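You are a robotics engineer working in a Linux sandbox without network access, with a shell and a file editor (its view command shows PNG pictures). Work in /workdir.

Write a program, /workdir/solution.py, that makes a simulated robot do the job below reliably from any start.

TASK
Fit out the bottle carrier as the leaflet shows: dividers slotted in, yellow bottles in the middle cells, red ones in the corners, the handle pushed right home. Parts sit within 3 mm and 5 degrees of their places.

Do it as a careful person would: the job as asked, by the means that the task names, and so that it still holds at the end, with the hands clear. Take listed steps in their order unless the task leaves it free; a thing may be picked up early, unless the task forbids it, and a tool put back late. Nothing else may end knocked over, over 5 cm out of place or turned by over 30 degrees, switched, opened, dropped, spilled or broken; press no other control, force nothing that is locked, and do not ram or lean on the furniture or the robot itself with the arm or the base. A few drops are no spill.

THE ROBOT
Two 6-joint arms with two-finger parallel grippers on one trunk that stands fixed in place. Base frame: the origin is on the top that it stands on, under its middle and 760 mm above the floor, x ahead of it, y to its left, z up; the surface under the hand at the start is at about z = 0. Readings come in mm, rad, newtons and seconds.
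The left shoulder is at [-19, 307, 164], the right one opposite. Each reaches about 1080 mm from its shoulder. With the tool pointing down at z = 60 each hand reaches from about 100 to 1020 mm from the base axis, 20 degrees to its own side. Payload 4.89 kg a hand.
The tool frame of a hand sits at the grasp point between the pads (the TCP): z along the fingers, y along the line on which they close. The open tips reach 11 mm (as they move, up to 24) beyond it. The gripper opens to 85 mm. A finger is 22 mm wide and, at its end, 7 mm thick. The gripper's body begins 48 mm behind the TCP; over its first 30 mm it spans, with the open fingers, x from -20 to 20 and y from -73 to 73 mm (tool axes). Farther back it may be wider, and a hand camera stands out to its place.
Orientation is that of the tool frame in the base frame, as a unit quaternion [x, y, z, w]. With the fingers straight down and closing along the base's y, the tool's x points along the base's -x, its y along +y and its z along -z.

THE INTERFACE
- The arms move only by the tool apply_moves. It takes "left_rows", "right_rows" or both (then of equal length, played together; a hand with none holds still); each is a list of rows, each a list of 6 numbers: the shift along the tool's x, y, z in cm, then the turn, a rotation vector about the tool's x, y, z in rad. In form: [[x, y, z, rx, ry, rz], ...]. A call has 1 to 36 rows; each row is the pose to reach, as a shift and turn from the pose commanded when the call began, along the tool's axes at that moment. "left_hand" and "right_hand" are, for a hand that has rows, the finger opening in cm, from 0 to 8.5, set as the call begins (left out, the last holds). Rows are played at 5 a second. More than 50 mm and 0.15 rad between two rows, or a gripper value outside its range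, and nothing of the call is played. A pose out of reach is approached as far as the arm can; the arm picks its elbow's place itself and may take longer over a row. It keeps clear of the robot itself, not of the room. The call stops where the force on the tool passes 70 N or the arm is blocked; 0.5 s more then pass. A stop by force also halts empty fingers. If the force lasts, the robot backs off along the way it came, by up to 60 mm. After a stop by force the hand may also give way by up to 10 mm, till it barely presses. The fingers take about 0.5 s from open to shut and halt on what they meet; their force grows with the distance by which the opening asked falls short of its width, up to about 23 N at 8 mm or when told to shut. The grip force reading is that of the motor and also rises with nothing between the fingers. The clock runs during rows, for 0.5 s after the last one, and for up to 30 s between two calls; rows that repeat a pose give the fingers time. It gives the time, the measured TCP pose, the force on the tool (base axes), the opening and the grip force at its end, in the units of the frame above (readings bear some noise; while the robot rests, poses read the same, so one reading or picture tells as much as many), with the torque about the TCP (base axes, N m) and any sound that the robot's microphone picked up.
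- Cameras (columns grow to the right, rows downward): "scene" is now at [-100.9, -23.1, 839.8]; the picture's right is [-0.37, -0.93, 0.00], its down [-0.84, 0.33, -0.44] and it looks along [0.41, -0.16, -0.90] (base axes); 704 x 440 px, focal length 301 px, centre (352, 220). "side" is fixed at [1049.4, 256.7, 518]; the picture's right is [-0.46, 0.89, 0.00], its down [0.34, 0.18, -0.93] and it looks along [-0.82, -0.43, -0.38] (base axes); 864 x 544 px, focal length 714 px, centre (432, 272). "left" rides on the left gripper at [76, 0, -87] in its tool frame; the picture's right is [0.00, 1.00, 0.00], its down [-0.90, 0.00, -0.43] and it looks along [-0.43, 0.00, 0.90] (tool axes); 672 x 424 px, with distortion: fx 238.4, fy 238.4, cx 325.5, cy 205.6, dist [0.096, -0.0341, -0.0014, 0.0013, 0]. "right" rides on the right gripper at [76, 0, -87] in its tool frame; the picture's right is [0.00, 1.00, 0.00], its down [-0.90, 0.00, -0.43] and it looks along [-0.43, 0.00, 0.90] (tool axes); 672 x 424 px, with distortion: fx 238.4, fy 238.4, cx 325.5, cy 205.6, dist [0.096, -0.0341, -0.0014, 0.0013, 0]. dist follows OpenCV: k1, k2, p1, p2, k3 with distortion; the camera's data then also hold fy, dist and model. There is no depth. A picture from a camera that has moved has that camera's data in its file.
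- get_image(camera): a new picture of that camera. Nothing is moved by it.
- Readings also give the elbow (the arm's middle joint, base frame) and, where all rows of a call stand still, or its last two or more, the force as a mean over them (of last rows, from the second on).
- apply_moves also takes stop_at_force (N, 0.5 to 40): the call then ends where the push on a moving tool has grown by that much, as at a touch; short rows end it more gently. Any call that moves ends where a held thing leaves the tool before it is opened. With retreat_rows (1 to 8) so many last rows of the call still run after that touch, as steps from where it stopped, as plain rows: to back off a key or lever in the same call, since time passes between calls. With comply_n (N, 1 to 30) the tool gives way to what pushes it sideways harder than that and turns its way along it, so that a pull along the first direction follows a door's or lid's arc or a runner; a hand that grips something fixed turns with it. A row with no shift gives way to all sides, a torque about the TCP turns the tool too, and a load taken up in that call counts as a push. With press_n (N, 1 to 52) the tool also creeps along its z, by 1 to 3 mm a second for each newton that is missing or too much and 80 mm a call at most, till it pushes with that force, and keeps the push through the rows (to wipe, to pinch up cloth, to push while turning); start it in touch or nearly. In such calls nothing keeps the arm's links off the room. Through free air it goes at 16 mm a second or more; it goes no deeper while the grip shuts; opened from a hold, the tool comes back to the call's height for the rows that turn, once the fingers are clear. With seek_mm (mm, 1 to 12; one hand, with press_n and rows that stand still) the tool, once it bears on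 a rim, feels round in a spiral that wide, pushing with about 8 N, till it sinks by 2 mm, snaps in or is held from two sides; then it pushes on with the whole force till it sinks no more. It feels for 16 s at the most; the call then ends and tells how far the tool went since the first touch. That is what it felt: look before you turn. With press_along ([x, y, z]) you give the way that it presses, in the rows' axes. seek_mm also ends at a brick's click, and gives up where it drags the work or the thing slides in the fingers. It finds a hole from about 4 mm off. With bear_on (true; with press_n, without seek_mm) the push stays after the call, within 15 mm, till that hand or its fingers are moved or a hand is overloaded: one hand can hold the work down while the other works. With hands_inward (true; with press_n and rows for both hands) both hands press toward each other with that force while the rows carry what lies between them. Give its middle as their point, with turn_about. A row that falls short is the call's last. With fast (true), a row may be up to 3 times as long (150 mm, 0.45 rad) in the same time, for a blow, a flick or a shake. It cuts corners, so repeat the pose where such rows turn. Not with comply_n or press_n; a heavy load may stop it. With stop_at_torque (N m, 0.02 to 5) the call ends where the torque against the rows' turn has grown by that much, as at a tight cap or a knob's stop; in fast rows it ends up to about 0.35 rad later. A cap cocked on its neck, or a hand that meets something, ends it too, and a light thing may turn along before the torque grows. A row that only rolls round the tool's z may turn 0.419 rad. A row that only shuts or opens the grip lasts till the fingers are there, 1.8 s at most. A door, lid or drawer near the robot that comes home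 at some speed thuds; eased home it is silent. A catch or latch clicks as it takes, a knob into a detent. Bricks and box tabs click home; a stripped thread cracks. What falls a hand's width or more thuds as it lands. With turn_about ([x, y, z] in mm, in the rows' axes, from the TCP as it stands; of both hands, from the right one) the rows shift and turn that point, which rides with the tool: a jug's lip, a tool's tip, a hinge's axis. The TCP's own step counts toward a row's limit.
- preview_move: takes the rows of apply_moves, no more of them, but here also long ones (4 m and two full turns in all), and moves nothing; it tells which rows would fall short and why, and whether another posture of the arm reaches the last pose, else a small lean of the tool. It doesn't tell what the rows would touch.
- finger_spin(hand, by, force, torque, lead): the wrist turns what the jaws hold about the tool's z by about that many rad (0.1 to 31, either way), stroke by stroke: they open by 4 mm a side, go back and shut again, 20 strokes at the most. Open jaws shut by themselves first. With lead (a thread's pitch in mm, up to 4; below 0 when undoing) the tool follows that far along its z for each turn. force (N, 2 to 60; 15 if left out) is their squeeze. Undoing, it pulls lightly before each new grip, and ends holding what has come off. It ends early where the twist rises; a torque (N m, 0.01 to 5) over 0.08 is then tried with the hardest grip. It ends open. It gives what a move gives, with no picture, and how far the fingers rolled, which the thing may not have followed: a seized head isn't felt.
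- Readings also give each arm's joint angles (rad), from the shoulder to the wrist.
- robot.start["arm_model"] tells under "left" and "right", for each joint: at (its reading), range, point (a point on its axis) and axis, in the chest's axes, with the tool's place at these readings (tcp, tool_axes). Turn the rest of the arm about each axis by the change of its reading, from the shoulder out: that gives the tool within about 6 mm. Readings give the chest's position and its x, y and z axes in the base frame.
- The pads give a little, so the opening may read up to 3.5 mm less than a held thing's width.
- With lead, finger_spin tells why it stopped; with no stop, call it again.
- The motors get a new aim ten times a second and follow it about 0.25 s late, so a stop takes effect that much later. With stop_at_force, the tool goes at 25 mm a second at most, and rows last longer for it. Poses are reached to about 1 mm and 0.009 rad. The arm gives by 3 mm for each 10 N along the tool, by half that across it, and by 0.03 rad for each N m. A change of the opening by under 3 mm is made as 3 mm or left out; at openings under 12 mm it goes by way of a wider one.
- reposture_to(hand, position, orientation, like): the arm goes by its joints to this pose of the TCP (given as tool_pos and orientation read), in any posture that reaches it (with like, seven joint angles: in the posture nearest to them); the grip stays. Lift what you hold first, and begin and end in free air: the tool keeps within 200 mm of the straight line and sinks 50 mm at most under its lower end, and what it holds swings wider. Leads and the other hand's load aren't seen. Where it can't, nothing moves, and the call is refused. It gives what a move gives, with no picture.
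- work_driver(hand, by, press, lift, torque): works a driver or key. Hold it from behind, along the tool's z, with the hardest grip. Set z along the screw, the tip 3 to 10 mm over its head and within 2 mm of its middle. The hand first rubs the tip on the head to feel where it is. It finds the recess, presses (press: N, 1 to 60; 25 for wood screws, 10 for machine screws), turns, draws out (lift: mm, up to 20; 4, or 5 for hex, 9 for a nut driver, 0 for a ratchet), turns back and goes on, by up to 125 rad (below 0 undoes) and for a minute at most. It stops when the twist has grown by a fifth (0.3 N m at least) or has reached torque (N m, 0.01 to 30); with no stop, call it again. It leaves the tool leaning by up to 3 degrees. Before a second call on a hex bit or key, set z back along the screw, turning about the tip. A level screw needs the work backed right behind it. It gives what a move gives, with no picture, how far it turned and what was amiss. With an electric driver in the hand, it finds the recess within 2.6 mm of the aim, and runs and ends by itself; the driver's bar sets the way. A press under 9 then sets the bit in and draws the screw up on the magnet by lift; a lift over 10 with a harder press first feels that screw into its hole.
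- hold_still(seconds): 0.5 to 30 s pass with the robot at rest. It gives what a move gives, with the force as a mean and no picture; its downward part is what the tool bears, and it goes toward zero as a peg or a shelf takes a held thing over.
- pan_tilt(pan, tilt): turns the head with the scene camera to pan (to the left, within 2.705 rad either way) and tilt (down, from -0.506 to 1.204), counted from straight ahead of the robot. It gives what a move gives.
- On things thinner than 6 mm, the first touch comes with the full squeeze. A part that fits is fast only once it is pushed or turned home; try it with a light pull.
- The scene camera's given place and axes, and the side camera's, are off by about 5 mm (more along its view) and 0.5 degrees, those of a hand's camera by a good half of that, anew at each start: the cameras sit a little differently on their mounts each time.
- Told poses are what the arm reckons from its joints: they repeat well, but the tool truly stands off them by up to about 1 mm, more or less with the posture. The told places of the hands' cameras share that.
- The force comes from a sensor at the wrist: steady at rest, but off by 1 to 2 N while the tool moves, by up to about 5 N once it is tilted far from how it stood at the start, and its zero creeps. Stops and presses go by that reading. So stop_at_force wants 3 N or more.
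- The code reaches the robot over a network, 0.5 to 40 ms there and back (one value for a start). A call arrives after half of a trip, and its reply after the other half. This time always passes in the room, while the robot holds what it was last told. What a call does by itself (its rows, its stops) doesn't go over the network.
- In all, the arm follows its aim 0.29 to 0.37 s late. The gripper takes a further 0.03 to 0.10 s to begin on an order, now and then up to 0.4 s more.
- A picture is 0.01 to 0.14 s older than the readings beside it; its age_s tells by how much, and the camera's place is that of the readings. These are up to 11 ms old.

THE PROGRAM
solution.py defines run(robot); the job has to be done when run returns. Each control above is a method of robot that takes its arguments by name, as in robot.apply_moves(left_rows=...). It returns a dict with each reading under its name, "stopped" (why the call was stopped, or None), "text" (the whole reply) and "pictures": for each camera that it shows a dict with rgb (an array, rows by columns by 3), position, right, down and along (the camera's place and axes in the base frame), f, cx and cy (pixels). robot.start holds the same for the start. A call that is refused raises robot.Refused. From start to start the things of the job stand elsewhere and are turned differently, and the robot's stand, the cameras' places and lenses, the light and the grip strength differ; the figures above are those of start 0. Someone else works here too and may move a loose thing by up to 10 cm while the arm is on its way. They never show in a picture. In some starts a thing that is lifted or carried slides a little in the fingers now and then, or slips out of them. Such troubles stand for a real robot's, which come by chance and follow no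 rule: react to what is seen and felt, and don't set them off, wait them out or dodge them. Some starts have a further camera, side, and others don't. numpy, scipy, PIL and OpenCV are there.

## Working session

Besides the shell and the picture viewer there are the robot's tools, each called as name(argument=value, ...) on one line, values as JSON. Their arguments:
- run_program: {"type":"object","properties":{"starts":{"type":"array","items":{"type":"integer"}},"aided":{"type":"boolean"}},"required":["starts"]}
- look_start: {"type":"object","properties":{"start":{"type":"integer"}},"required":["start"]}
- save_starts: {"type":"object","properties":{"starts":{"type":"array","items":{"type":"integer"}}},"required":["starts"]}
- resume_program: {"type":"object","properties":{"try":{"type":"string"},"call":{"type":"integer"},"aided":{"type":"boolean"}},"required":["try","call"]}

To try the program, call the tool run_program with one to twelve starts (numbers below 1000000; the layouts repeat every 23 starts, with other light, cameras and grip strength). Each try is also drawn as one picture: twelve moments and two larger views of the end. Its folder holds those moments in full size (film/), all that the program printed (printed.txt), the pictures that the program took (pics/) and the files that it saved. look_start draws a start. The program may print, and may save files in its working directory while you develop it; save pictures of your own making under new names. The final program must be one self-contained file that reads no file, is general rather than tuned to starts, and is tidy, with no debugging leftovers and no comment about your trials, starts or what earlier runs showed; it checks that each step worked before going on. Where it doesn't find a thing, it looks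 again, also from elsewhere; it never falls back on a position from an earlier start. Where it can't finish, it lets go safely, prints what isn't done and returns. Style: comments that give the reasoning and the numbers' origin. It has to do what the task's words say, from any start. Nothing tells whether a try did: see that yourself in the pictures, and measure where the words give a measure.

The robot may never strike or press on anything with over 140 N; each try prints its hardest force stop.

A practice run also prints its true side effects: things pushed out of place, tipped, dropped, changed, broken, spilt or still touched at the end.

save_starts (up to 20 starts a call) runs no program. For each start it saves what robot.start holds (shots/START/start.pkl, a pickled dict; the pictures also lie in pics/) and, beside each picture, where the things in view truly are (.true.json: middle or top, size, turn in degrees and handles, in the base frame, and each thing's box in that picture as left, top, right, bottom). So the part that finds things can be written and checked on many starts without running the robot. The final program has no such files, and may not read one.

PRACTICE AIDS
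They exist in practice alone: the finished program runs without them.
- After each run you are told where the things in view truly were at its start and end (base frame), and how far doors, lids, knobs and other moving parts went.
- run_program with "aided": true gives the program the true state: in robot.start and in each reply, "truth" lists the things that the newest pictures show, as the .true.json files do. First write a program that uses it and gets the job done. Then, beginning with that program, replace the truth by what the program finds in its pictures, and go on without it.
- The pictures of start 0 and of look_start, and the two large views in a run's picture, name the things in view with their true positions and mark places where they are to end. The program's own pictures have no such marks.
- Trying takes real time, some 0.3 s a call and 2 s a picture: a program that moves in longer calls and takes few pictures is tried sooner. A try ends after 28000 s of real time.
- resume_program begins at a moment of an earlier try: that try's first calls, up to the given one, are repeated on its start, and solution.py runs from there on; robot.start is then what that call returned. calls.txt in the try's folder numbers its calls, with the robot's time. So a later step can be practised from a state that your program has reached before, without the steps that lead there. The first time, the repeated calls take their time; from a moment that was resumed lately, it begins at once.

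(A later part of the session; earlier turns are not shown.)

```bash
cd /workdir; grep -n ">>>\|CHOSE handle" runs/015_start15/log.txt | cut -c1-170; n=$(grep -n "could not be carried" runs/015_start15/log.txt | head -1 | cut -d: -f1); sed -n "$((n-16)),$((n+14))p" runs/015_start15/log.txt | cut -c1-220; grep -h "fit bottle.*measure_load" runs/015_start{6,8,15}/log.txt | awk 'NR%2==0' | cut -c1-150 | head -60
```

```text
473:CHOSE handle [166.0, 200.0, 30.0] 8.4 ('left', [-12.0, -3.0, 160.0], 'lean', 15.0) cpu 43
514:>>> The handle: the carrier is not where it was. Looking again.
567:CHOSE handle [165.0, 201.0, 31.0] 8.4 ('left', [-12.0, -3.0, 160.0], 'lean', 15.0) cpu 48
605:>>> The handle: the carrier is not where it was. Looking again.
658:CHOSE handle [165.0, 202.0, 31.0] 8.4 ('left', [-12.0, -3.0, 160.0], 'lean', 15.0) cpu 52
697:>>> The handle: the carrier is not where it was. Looking again.
750:CHOSE handle [165.0, 203.0, 31.0] 8.4 ('left', [-12.0, -3.0, 160.0], 'lean', 15.0) cpu 57
771:>>> The handle: it could not be carried over. Looking again.
772:>>> While putting a part back: it could not be carried over.
807:>>> The handle: it was not found. Looking again.
860:>>> Stopped: the handle could not be put in.
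861:>>> Not done: handle.
PIC 130_review left review<take<fetch cpu 57
      fit handle s0.78 n125 [-0.2, -0.4, 0.1, -0.0] sd[0.11, 0.62, 0.46, 0.08] ERR[-0.6, -1.1, -0.0] tilt 90/90.0 refit
  l t888.4 n8 f8.0 p[161.9, 164.3, 42.8] F[0.2, 0.6, -1.5] M[-0.12, -0.03, -0.01] w40.0 take<fetch<_step 
  l t890.2 n4 f p[162.0, 164.3, 42.8] F[1.1, 0.0, -1.3] M[-0.08, -0.06, 0.03] w15.5 grip<shut<take 
  l t892.3 n7 f p[161.8, 164.3, 82.7] F[-1.1, 1.0, -2.3] M[-0.19, -0.25, -0.04] w15.5 lift<fetch<_step 
  l t894.7 n9 f p[161.8, 164.3, 262.3] F[0.0, 0.4, -1.9] M[-0.1, -0.07, -0.02] w15.5 lift<fetch<_step 
  l t899.6 n21 f p[222.3, -351.2, 264.0] F[-0.3, 0.3, -0.3] M[-0.07, -0.04, 0.03] w15.5 travel<carry<arrive 
PIC 131_sight left sight<arrive<fetch cpu 57
      fit handle s0.60 n102 [-1.0, -0.3, 0.7, 0.0, 0.2, -0.1] sd[1.42, 0.08, 0.67, 0.17, 0.55, 0.06] ERR[0.0, -1.2, -0.5] tilt 90/90.3 measure_load
      fit handle s0.60 n101 [-1.0, -0.3, 0.7, 0.0, 0.2, -0.1] sd[1.44, 0.08, 0.68, 0.17, 0.55, 0.06] ERR[0.0, -1.2, -0.5] tilt 90/90.3 measure_load
      fit carrier s0.00 n0 [0.0, 0.0, 0.0, 0.0] sd0.0 ERR[-0.6, -0.3, 0.0] tilt 0/0.0 dyaw -0.2 refit
  l t901.6 n6 f p[223.4, -350.4, 364.1] F[-0.5, -0.1, -1.0] M[-0.01, -0.07, 0.03] w15.5 arrive<fetch<_step 
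PIC 132_sight left sight<arrive<fetch cpu 58
      fit handle s0.66 n106 [-1.1, -0.0, 0.8, 0.0, 0.4, 0.0] sd[1.38, 0.08, 0.63, 0.17, 0.51, 0.06] ERR[0.1, -2.5, -0.0] tilt 90/90.4 measure_load
      fit handle s0.67 n106 [-1.1, -0.0, 0.8, 0.0, 0.4, 0.0] sd[1.37, 0.08, 0.63, 0.17, 0.5, 0.06] ERR[0.1, -2.5, -0.0] tilt 90/90.4 measure_load
      fit carrier s0.61 n27 [-0.1, 0.3, -0.0, 0.1] sd[0.87, 0.37, 0.5, 0.38] ERR[-0.6, 0.1, 0.0] tilt 0/0.0 dyaw -0.1 refit
>>> The handle: it could not be carried over. Looking again.
>>> While putting a part back: it could not be carried over.
PIC 133_look_down scene look_down<survey<_step cpu 58
      fit carrier s0.00 n0 [0.0, 0.0, 0.0, 0.0] sd0.0  refit
      discover carrier 1 None
  l t909.5 n16 f p[479.9, -67.2, 341.2] F[-0.6, -0.2, 0.5] M[0.07, -0.06, 0.04] w15.5 travel<survey<_step 
PIC 134_survey left survey<_step cpu 58
  l t911.8 n8 f p[479.0, 133.7, 340.4] F[0.0, 0.3, 0.3] M[-0.03, -0.04, 0.04] w15.5 travel<survey<_step 
PIC 135_survey left survey<_step cpu 58
  l t914.1 n8 f p[299.7, 264.1, 340.0] F[-0.9, 0.1, 0.4] M[0.0, -0.12, 0.03] w15.5 travel<survey<_step 
PIC 136_survey left survey<_step cpu 58
  l t916.4 n8 f p[480.0, 333.3, 340.0] F[-0.2, 0.0, 1.0] M[0.01, -0.08, 0.04] w15.5 travel<survey<_step 
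PIC 137_survey left survey<_step cpu 58
      discover carrier 4 (0.53, 1573, [223.3, -66.3, 109.9])
  l t921.1 n15 f p[399.2, 285.4, 730.3] F[-0.1, 1.0, -4.3] M[-0.15, -0.55, -0.15] w15.5 travel<park<travel 
      fit bottle s0.48 n148 [-0.5, 0.1, 1.8, 0.1, 0.3, -0.0] sd[0.49, 0.16, 0.56, 0.11, 0.2, 0.13] ERR[-0.3, -0.6, 0.6] tilt 1/0.2 measure_load
      fit bottle s0.53 n147 [-0.3, 0.1, 0.2, 0.0, -0.0, -0.0] sd[0.48, 0.16, 0.56, 0.1, 0.2, 0.13] ERR[-0.1, -0.4, 0.5] tilt 1/0.1 measure_load
      fit bottle s0.56 n149 [-0.8, 0.1, 1.5, 0.1, 0.3, -0.0] sd[0.45, 0.15, 0.54, 0.1, 0.2, 0.13] ERR[0.2, 0.0, 0.0] tilt 0/0.4 measure_load
      fit bottle s0.52 n150 [0.2, 0.2, -0.4, 0.1, 0.1, -0.0] sd[0.48, 0.16, 0.58, 0.1, 0.21, 0.13] ERR[0.2, -0.3, 0.3] tilt 0/0.2 measure_load
      fit bottle s0.46 n80 [-1.7, 0.1, 2.4, -0.0, 0.3, -0.0] sd[0.7, 0.16, 0.73, 0.14, 0.21, 0.13] ERR[0.4, 0.9, -1.4] tilt 1/0.2 measure_load
      fit bottle s0.25 n93 [13.1, 0.2, 21.3, -0.0, -7.2, -0.0] sd[0.66, 0.18, 1.32, 0.15, 0.34, 0.13] ERR[-5.2, -8.4, -13.3] tilt 1/7.5 measure_load
      fit bottle s0.48 n78 [0.3, -0.0, -0.7, -0.1, 0.3, -0.0] sd[0.68, 0.16, 0.67, 0.14, 0.21, 0.13] ERR[0.4, 0.7, -0.5] tilt 1/0.4 measure_load
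      fit bottle s0.46 n78 [0.1, 0.1, -0.3, -0.1, 0.1, -0.0] sd[0.6, 0.15, 0.62, 0.15, 0.22, 0.13] ERR[-0.1, 0.1, -0.2] tilt 1/0.4 measure_load
      fit bottle s0.36 n85 [13.6, -0.1, 18.4, 0.0, -7.3, 0.0] sd[0.62, 0.16, 1.28, 0.15, 0.36, 0.13] ERR[-4.7, -8.2, -12.3] tilt 1/7.1 measure_load
      fit bottle s0.51 n151 [-0.8, 0.3, 1.0, -0.2, 0.5, 0.0] sd[0.46, 0.15, 0.51, 0.11, 0.2, 0.13] ERR[-0.2, -0.6, 0.2] tilt 0/0.6 measure_load
      fit bottle s0.42 n152 [-0.2, -0.0, -0.0, 0.0, 0.3, -0.0] sd[0.46, 0.16, 0.54, 0.1, 0.25, 0.13] ERR[0.1, -0.2, -0.2] tilt 0/0.3 measure_load
      fit bottle s0.44 n151 [-0.5, -0.0, 0.1, 0.0, 0.2, -0.0] sd[0.45, 0.16, 0.54, 0.11, 0.24, 0.13] ERR[-0.1, -0.3, 0.3] tilt 0/0.5 measure_load
      fit bottle s0.43 n151 [-0.5, -0.0, 0.1, 0.0, 0.2, -0.0] sd[0.46, 0.16, 0.55, 0.11, 0.25, 0.13] ERR[-0.1, -0.3, 0.3] tilt 0/0.5 measure_load
      fit bottle s0.58 n109 [-0.1, -0.1, -0.6, 0.1, -0.1, 0.0] sd[0.46, 0.15, 0.52, 0.12, 0.18, 0.13] ERR[0.1, -0.9, 0.2] tilt 0/0.2 measure_load
      fit bottle s0.57 n110 [0.1, -0.1, 0.1, 0.1, 0.2, 0.0] sd[0.43, 0.15, 0.51, 0.11, 0.19, 0.13] ERR[0.2, -0.3, 0.1] tilt 0/0.0 measure_load
      fit bottle s0.51 n110 [-0.2, -0.1, -0.0, 0.1, -0.1, 0.0] sd[0.43, 0.14, 0.5, 0.12, 0.24, 0.13] ERR[0.1, -1.3, 0.3] tilt 0/0.1 measure_load
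      fit bottle s0.59 n68 [0.9, -0.1, 2.6, 0.0, 0.4, -0.0] sd[0.23, 0.1, 0.42, 0.16, 0.71, 0.12] ERR[0.6, 2.5, 1.5] tilt 0/0.3 measure_load
      fit bottle s0.53 n67 [0.0, -0.0, -0.0, 0.0, 0.2, -0.0] sd[0.25, 0.11, 0.46, 0.16, 0.76, 0.12] ERR[0.6, 2.0, 1.6] tilt 0/0.2 measure_load
      fit bottle s0.46 n149 [1.2, 0.1, -2.8, 0.1, -0.7, 0.0] sd[0.55, 0.16, 0.81, 0.11, 0.22, 0.13] ERR[-0.2, -1.4, 5.0] tilt 0/0.6 measure_load
      fit bottle s0.47 n151 [2.8, 0.1, -5.4, 0.0, -1.1, 0.0] sd[0.46, 0.15, 0.6, 0.1, 0.2, 0.13] ERR[-0.7, -2.2, 7.6] tilt 0/1.0 measure_load
      fit bottle s0.47 n152 [-1.6, 0.3, 3.1, -0.0, 0.4, 0.0] sd[0.47, 0.16, 0.58, 0.1, 0.21, 0.13] ERR[-0.5, -0.4, 1.2] tilt 1/0.7 measure_load
      fit bottle s0.53 n151 [-2.3, 0.0, 4.5, 0.0, 0.8, 0.0] sd[0.46, 0.15, 0.57, 0.1, 0.19, 0.13] ERR[-0.7, -0.6, 1.9] tilt 1/0.6 measure_load
      fit bottle s0.57 n148 [-1.0, 0.1, 1.1, -0.2, 0.2, 0.0] sd[0.42, 0.15, 0.58, 0.1, 0.18, 0.13] ERR[1.0, 0.7, -2.1] tilt 1/0.4 measure_load
      fit bottle s0.63 n150 [-0.9, 0.0, 1.3, -0.1, 0.2, 0.0] sd[0.38, 0.15, 0.5, 0.09, 0.16, 0.13] ERR[0.7, 0.2, -2.0] tilt 0/0.3 measure_load
      fit bottle s0.52 n151 [-0.5, -0.4, 0.0, 0.2, 0.2, -0.0] sd[0.36, 0.14, 0.48, 0.1, 0.17, 0.13] ERR[1.1, -0.1, -2.2] tilt 0/0.4 measure_load
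      fit bottle s0.55 n150 [0.7, -0.1, -0.9, 0.1, 0.3, 0.0] sd[0.36, 0.14, 0.44, 0.1, 0.16, 0.13] ERR[1.3, 0.3, -1.7] tilt 0/0.4 measure_load
      fit bottle s0.64 n149 [-0.3, -0.1, 0.4, 0.1, 0.3, -0.0] sd[0.36, 0.14, 0.47, 0.1, 0.16, 0.13] ERR[1.2, -0.7, -1.9] tilt 0/0.1 measure_load
      fit bottle s0.59 n151 [-0.0, -0.1, -0.2, 0.0, 0.3, -0.0] sd[0.35, 0.14, 0.43, 0.1, 0.18, 0.13] ERR[0.8, -1.0, -1.1] tilt 0/0.4 measure_load
      fit bottle s0.57 n151 [0.1, -0.2, 0.3, 0.1, 0.0, -0.0] sd[0.34, 0.14, 0.42, 0.1, 0.2, 0.13] ERR[0.7, -0.7, -1.8] tilt 1/0.1 measure_load
      fit bottle s0.63 n148 [-0.4, -0.0, 0.8, -0.1, 0.3, 0.0] sd[0.36, 0.15, 0.46, 0.1, 0.16, 0.13] ERR[0.6, -0.2, -2.0] tilt 0/0.1 measure_load
      fit bottle s0.51 n150 [-0.1, -0.2, -0.4, 0.1, -0.1, 0.0] sd[0.4, 0.14, 0.55, 0.1, 0.2, 0.13] ERR[0.9, 0.1, -1.3] tilt 0/0.0 measure_load
      fit bottle s0.50 n149 [0.3, -0.1, 0.0, 0.0, 0.5, -0.0] sd[0.36, 0.14, 0.45, 0.11, 0.22, 0.13] ERR[0.5, -0.4, -1.9] tilt 0/0.6 measure_load
      fit bottle s0.49 n149 [0.3, -0.1, 0.1, 0.1, 0.5, 0.0] sd[0.36, 0.15, 0.46, 0.11, 0.22, 0.13] ERR[0.5, -0.4, -1.9] tilt 0/0.6 measure_load
      fit bottle s0.63 n150 [-0.3, -0.2, 0.2, 0.0, 0.4, -0.0] sd[0.35, 0.14, 0.43, 0.1, 0.16, 0.13] ERR[0.5, -0.0, -1.7] tilt 0/0.6 measure_load
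      fit bottle s0.64 n150 [0.1, 0.2, -0.0, -0.2, 0.2, 0.0] sd[0.37, 0.14, 0.45, 0.1, 0.17, 0.13] ERR[-0.2, -0.6, -2.0] tilt 0/0.3 measure_load
      fit bottle s0.66 n151 [-0.1, 0.2, -0.2, -0.2, 0.1, 0.0] sd[0.35, 0.14, 0.44, 0.1, 0.16, 0.13] ERR[-0.1, -0.3, -1.3] tilt 0/0.7 measure_load
      fit bottle s0.55 n62 [-2.9, 0.1, 0.8, -0.0, -0.2, -0.0] sd[0.53, 0.16, 0.59, 0.16, 0.29, 0.13] ERR[0.0, -2.5, -4.0] tilt 0/0.1 measure_load
      fit bottle s0.69 n61 [-2.0, 0.2, 2.2, -0.0, 1.4, -0.0] sd[0.5, 0.15, 0.57, 0.15, 0.25, 0.13] ERR[0.4, 0.4, -3.1] tilt 0/1.5 measure_load
      fit bottle s0.64 n61 [-2.7, 0.1, 1.2, 0.0, 1.0, 0.0] sd[0.52, 0.15, 0.59, 0.15, 0.25, 0.13] ERR[0.9, 0.4, -2.8] tilt 0/1.0 measure_load
      fit bottle s0.47 n150 [-1.1, -0.3, 0.6, 0.1, 0.4, -0.0] sd[0.46, 0.16, 0.6, 0.1, 0.19, 0.13] ERR[0.1, 0.3, -1.4] tilt 0/0.5 measure_load
      fit bottle s0.46 n150 [-0.2, 0.2, 0.5, -0.2, -0.2, -0.0] sd[0.45, 0.16, 0.56, 0.11, 0.19, 0.13] ERR[0.7, 1.0, -2.1] tilt 1/0.3 measure_load
      fit bottle s0.50 n151 [-0.3, 0.3, 0.6, -0.3, -0.2, -0.0] sd[0.47, 0.16, 0.58, 0.11, 0.2, 0.13] ERR[0.7, 1.2, -2.2] tilt 1/0.3 measure_load
      fit bottle s0.51 n149 [-0.9, -0.3, 1.5, 0.2, 0.6, -0.0] sd[0.43, 0.15, 0.57, 0.1, 0.19, 0.13] ERR[0.8, 0.9, -2.1] tilt 0/0.6 measure_load
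      fit bottle s0.44 n149 [0.0, -0.1, 0.1, 0.0, 0.0, 0.0] sd[0.44, 0.15, 0.55, 0.11, 0.18, 0.13] ERR[1.4, -0.0, -2.1] tilt 0/0.2 measure_load
      fit bottle s0.43 n149 [0.0, -0.1, 0.1, 0.0, 0.0, 0.0] sd[0.45, 0.15, 0.57, 0.11, 0.19, 0.13] ERR[1.4, -0.0, -2.0] tilt 0/0.2 measure_load
      fit bottle s0.47 n146 [-0.7, 0.0, 2.9, -0.1, -1.9, -0.0] sd[0.54, 0.17, 0.65, 0.11, 0.21, 0.13] ERR[1.2, 2.7, -1.6] tilt 0/2.1 measure_load
      fit bottle s0.50 n146 [0.1, 0.0, 0.0, -0.1, 0.6, -0.0] sd[0.52, 0.17, 0.62, 0.11, 0.26, 0.13] ERR[0.3, 2.1, -1.8] tilt 2/0.6 measure_load
      fit bottle s0.42 n149 [-2.4, -0.2, 2.2, 0.0, 3.2, 0.0] sd[0.49, 0.15, 0.6, 0.11, 0.24, 0.13] ERR[0.1, 1.3, -4.0] tilt 2/3.1 measure_load
      fit bottle s0.48 n146 [-0.1, 0.0, 0.4, -0.0, -0.0, -0.0] sd[0.49, 0.17, 0.6, 0.1, 0.25, 0.13] ERR[0.8, 2.2, -2.3] tilt 1/0.1 measure_load
      fit bottle s0.52 n151 [-0.4, -0.2, 0.2, -0.1, 0.3, 0.0] sd[0.48, 0.15, 0.53, 0.1, 0.2, 0.13] ERR[-0.3, -0.2, -2.0] tilt 0/0.5 measure_load
      fit bottle s0.51 n150 [-1.1, -0.2, 0.8, -0.1, 0.5, 0.0] sd[0.48, 0.15, 0.54, 0.11, 0.2, 0.13] ERR[-0.4, 0.2, -2.6] tilt 0/0.7 measure_load
      fit bottle s0.43 n155 [-0.5, -0.4, 0.9, 0.1, 0.8, -0.0] sd[0.43, 0.15, 0.51, 0.11, 0.25, 0.13] ERR[-0.3, 0.3, -2.3] tilt 0/0.8 measure_load
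      fit bottle s0.44 n156 [-0.1, -0.2, -0.3, 0.0, 0.2, 0.0] sd[0.42, 0.14, 0.5, 0.11, 0.25, 0.13] ERR[0.5, 0.2, -2.6] tilt 1/0.3 measure_load
      fit bottle s0.44 n157 [-0.1, -0.2, -0.2, 0.0, 0.2, 0.0] sd[0.43, 0.14, 0.52, 0.11, 0.25, 0.13] ERR[0.5, 0.2, -2.6] tilt 1/0.3 measure_load
      fit bottle s0.52 n74 [0.6, 0.2, 0.1, -0.0, -0.1, -0.0] sd[0.6, 0.17, 0.67, 0.14, 0.19, 0.13] ERR[0.2, 0.0, -1.1] tilt 0/0.1 measure_load
      fit bottle s0.54 n74 [0.3, 0.3, 0.0, -0.0, 0.0, -0.0] sd[0.62, 0.17, 0.72, 0.14, 0.18, 0.13] ERR[0.5, 0.5, -2.3] tilt 0/0.3 measure_load
      fit bottle s0.50 n75 [0.5, 0.2, -0.2, -0.0, 0.0, -0.0] sd[0.56, 0.16, 0.64, 0.14, 0.2, 0.13] ERR[0.5, 0.1, -2.0] tilt 0/0.2 measure_load
      fit bottle s0.35 n90 [14.8, -0.0, 18.4, 0.0, -7.5, 0.0] sd[0.56, 0.16, 1.16, 0.15, 0.33, 0.13] ERR[-4.8, 8.6, -13.7] tilt 0/7.7 measure_load
      fit bottle s0.46 n82 [0.6, 0.3, 8.9, -0.0, 0.0, 0.0] sd[0.24, 0.12, 0.48, 0.15, 0.87, 0.12] ERR[1.5, -8.1, -3.8] tilt 0/0.0 measure_load
      fit bottle s0.58 n74 [-0.0, 0.0, -0.3, -0.0, 0.4, 0.0] sd[0.18, 0.1, 0.37, 0.16, 0.9, 0.12] ERR[0.5, -1.8, 0.4] tilt 1/0.6 measure_load
```

```bash
cd /workdir; grep -h "in_place$" runs/015_start{0,6,8,15}/log.txt | grep fit | cut -c1-150; grep -h " push<" runs/015_start{6,8,15}/log.txt | cut -c1-170; grep -h "fit carrier" runs/015_start{6,8,15}/log.txt | awk '{print $3,$4}' | tr -d 'sn' | awk '$2>=100{printf "%s ",$1}' | tr ' ' '\n' | sort -n | head -40 | tr '\n' ' '
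```

```text
      fit long s0.77 n142 [0.0, 0.6, -0.3] sd[0.18, 0.32, 1.02] ERR[0.7, 1.3, -1.4] tilt 0/0.0 dyaw 0.0 in_place
      fit long s0.79 n181 [0.2, 0.3, -0.2] sd[0.17, 0.31, 1.06] ERR[0.7, -0.2, 1.2] tilt 0/0.0 dyaw -0.4 in_place
      fit short s0.81 n100 [-0.3, -0.4, -1.2] sd[0.34, 0.34, 1.27] ERR[0.3, -1.0, 0.7] tilt 0/0.0 dyaw -0.5 in_place
      fit short s0.80 n97 [-1.3, 0.2, -1.1] sd[0.38, 0.3, 1.2] ERR[-1.6, -1.4, 0.8] tilt 0/0.0 dyaw -0.5 in_place
      fit bottle s0.75 n127 [-1.2, 0.2, -0.8] sd[0.33, 0.22, 0.99] ERR[-0.6, -0.3, 0.4] tilt 0/0.0 in_place
      fit bottle s0.64 n125 [-0.1, 0.3, 0.1] sd[0.31, 0.32, 0.97] ERR[-0.4, -0.3, 1.2] tilt 0/0.0 in_place
      fit bottle s0.67 n98 [0.2, 0.2, 0.3] sd[0.23, 0.27, 1.24] ERR[0.2, 0.8, 1.6] tilt 0/0.0 in_place
      fit bottle s0.64 n88 [-1.2, 0.3, -0.4] sd[0.24, 0.47, 1.17] ERR[-0.2, -1.3, 1.1] tilt 0/0.0 in_place
      fit bottle s0.60 n91 [-0.2, 0.3, 0.1] sd[0.26, 0.34, 1.19] ERR[-0.2, -0.2, 1.4] tilt 0/0.0 in_place
      fit bottle s0.52 n119 [-0.4, 0.5, 0.2] sd[0.26, 0.37, 1.02] ERR[-0.5, -0.7, 1.8] tilt 0/0.0 in_place
      fit long s0.74 n142 [0.3, 0.6, -0.3] sd[0.2, 0.34, 1.14] ERR[0.8, 0.5, -1.3] tilt 0/0.0 dyaw -0.2 in_place
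      fit short s0.80 n97 [-1.0, -0.6, -0.5] sd[0.38, 0.35, 1.26] ERR[-0.5, -0.4, -0.8] tilt 0/0.0 dyaw -0.1 in_place
      fit short s0.74 n97 [-1.2, 0.5, -0.4] sd[0.41, 0.33, 1.21] ERR[-0.8, -0.7, -0.8] tilt 0/0.0 dyaw -0.1 in_place
      fit bottle s0.76 n111 [0.4, -1.7, -0.8] sd[0.26, 0.27, 0.95] ERR[1.2, -1.1, -2.0] tilt 0/0.0 in_place
      fit bottle s0.60 n108 [-0.3, -1.7, -0.7] sd[0.29, 0.31, 0.97] ERR[0.9, -0.8, -1.8] tilt 0/0.0 in_place
      fit bottle s0.67 n88 [-0.4, 0.9, -0.3] sd[0.27, 0.39, 1.09] ERR[0.4, -1.8, -0.8] tilt 0/0.0 in_place
      fit bottle s0.69 n88 [0.1, 0.5, -1.0] sd[0.22, 0.42, 1.07] ERR[1.0, -1.1, -1.5] tilt 0/0.0 in_place
      fit bottle s0.57 n100 [2.0, -1.7, -0.9] sd[0.19, 0.38, 1.04] ERR[1.0, -1.2, -1.6] tilt 0/0.0 in_place
      fit bottle s0.74 n110 [-0.9, -0.8, 1.2] sd[0.19, 0.19, 1.11] ERR[1.2, -0.8, 0.8] tilt 0/0.0 in_place
      fit handle s0.79 n95 [0.4, 1.2, -0.1] sd[0.1, 0.37, 1.32] ERR[0.7, 0.9, -0.2] tilt 90/90.0 in_place
      fit long s0.75 n181 [-0.2, 0.0, 0.5] sd[0.19, 0.33, 1.13] ERR[-0.0, 0.8, -0.9] tilt 0/0.0 dyaw -0.2 in_place
      fit short s0.76 n120 [-2.0, -0.5, -0.2] sd[0.4, 0.31, 1.2] ERR[-2.0, -0.3, -0.9] tilt 0/0.0 dyaw -0.1 in_place
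      fit short s0.75 n97 [-1.5, 0.1, -0.5] sd[0.4, 0.34, 1.23] ERR[-2.5, 0.0, -1.2] tilt 0/0.0 dyaw -0.1 in_place
      fit bottle s0.77 n120 [0.5, -0.0, -0.4] sd[0.27, 0.28, 0.99] ERR[-0.0, -0.7, -1.6] tilt 0/0.0 in_place
      fit bottle s0.69 n117 [0.2, -0.8, -1.0] sd[0.29, 0.3, 0.99] ERR[0.7, -0.3, -2.6] tilt 0/0.0 in_place
      fit bottle s0.57 n81 [0.2, -2.6, -1.1] sd[0.29, 0.42, 1.18] ERR[0.2, 0.5, -2.0] tilt 0/0.0 in_place
      fit bottle s0.67 n90 [-0.4, 1.5, -0.2] sd[0.24, 0.45, 1.15] ERR[-0.1, -0.3, -1.2] tilt 0/0.0 in_place
      fit bottle s0.59 n101 [0.1, -1.2, -0.0] sd[0.24, 0.27, 1.27] ERR[0.7, -0.3, -0.8] tilt 0/0.0 in_place
      fit bottle s0.51 n125 [0.3, -0.8, -0.9] sd[0.25, 0.38, 1.04] ERR[0.1, -0.6, -1.4] tilt 0/0.0 in_place
  l t226.2 n5 f18 p[225.0, -117.8, 83.9] F[0.3, 1.0, 7.1] M[-0.13, 0.09, 0.02] w6.0 push<_step 
  l t286.6 n5 f18 p[250.9, -150.3, 107.3] F[-1.8, 0.4, 7.3] M[0.23, -0.1, -0.05] w6.0 push<_step 
  l t353.3 n5 f18 p[246.7, -85.3, 107.1] F[-2.8, 1.6, 9.0] M[0.2, -0.15, 0.0] w6.0 push<_step 
  r t414.2 n5 f18 p[254.3, -118.6, 173.2] F[0.2, 0.6, 1.3] M[-0.01, 0.01, 0.02] w26.8 push<_step 
  r t456.9 n5 f18 p[190.2, -117.3, 173.2] F[-0.1, 0.7, 3.8] M[-0.11, 0.05, 0.0] w26.8 push<_step 
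  r t499.7 n5 f18 p[256.3, -182.8, 172.3] F[-1.2, 1.3, -0.1] M[-0.2, -0.05, 0.1] w26.8 push<_step 
  r t542.8 n5 f18 p[190.5, -184.8, 172.7] F[-0.8, 0.5, -0.2] M[-0.03, 0.0, 0.0] w26.8 push<_step 
  r t660.3 n5 f18 p[256.1, -51.6, 170.8] F[-0.7, -0.5, 0.6] M[0.0, -0.05, 0.02] w26.5 push<_step 
  r t915.6 n5 f18 p[191.4, -50.2, 173.1] F[-1.1, -0.2, -1.0] M[0.1, -0.14, 0.03] w26.8 push<_step stopped in row 5 (right hand): TOUCH
  l t132.4 n5 f18 p[225.1, -17.0, 82.0] F[-0.9, 2.5, 6.8] M[-0.01, 0.08, 0.0] w6.0 push<_step 
  l t191.3 n5 f18 p[250.9, -50.2, 108.3] F[-2.4, 1.4, 9.8] M[-0.03, -0.07, 0.06] w6.0 push<_step 
  l t250.2 n5 f18 p[250.1, 15.7, 105.1] F[-3.1, 0.4, 9.6] M[0.11, -0.12, 0.0] w6.0 push<_step 
  r t310.3 n5 f18 p[257.8, -18.0, 170.1] F[0.8, -0.7, 1.5] M[-0.04, 0.11, 0.03] w26.5 push<_step 
  r t350.0 n5 f18 p[192.5, -17.2, 169.1] F[-1.2, -0.3, 1.7] M[-0.1, -0.02, 0.03] w26.5 push<_step 
  r t391.1 n5 f18 p[258.3, -83.5, 169.9] F[0.0, 0.8, -1.4] M[-0.05, -0.03, 0.02] w26.8 push<_step 
  r t433.6 n5 f18 p[192.9, -83.6, 170.3] F[0.1, 0.0, -1.7] M[-0.06, -0.07, 0.01] w26.5 push<_step 
  r t473.9 n5 f18 p[258.4, 53.3, 170.2] F[-1.8, -5.1, 3.7] M[-0.3, 0.17, -0.01] w26.8 push<_step 
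  r t519.9 n5 f18 p[192.6, 48.8, 169.4] F[-1.3, 0.6, 2.7] M[-0.17, -0.09, -0.08] w26.8 push<_step 
  l t571.2 n6 f6.0 p[224.8, -142.0, 210.5] F[0.3, 0.2, -0.8] M[0.01, 0.01, -0.02] w15.5 push<_step 
  l t598.8 n4 f6.0 p[225.5, 48.1, 212.7] F[0.0, -1.8, 4.0] M[0.16, 0.07, 0.03] w15.5 push<push_home<_step 
  l t135.9 n5 f18 p[224.1, -66.0, 86.6] F[0.3, 0.0, 0.4] M[0.06, -0.01, 0.03] w5.9 push<_step stopped in row 5 (left hand): TOUCH
  l t192.6 n5 f18 p[250.0, -99.1, 109.4] F[-2.7, -1.0, 10.4] M[0.01, -0.07, 0.03] w5.9 push<_step 
  l t251.5 n5 f18 p[249.4, -33.7, 105.1] F[-0.6, 2.2, 7.1] M[-0.08, 0.19, 0.12] w5.9 push<_step 
  r t310.8 n5 f18 p[257.1, -67.2, 169.6] F[0.3, 0.6, 1.7] M[-0.08, 0.07, -0.01] w26.6 push<_step 
  r t350.8 n5 f18 p[190.6, -67.5, 170.5] F[0.6, 0.5, 0.4] M[0.03, -0.02, -0.01] w26.6 push<_step 
  r t393.8 n5 f18 p[256.9, -132.6, 172.3] F[-0.4, -0.2, 1.7] M[0.1, 0.03, 0.01] w26.3 push<_step 
  r t435.8 n5 f18 p[191.1, -133.0, 169.4] F[-0.5, 0.2, 0.0] M[-0.06, 0.0, 0.0] w26.6 push<_step 
  r t479.6 n5 f18 p[257.6, -1.6, 169.7] F[-0.3, -0.4, -0.8] M[0.1, 0.16, 0.04] w26.3 push<_step 
  r t571.0 n5 f18 p[191.1, -1.8, 171.0] F[0.3, 0.0, -1.1] M[-0.07, 0.06, 0.01] w26.6 push<_step 
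0.51 0.56 0.60 0.63 0.64 0.64 0.65 0.66 0.66 0.67 0.67 0.67 0.68 0.68 0.68 0.68 0.68 0.68 0.68 0.68 0.69 0.69 0.69 0.69 0.69 0.69 0.69 0.69 0.69 0.70 0.70 0.70 0.70 0.70 0.70 0.70 0.70 0.70 0.71 0.71 
```

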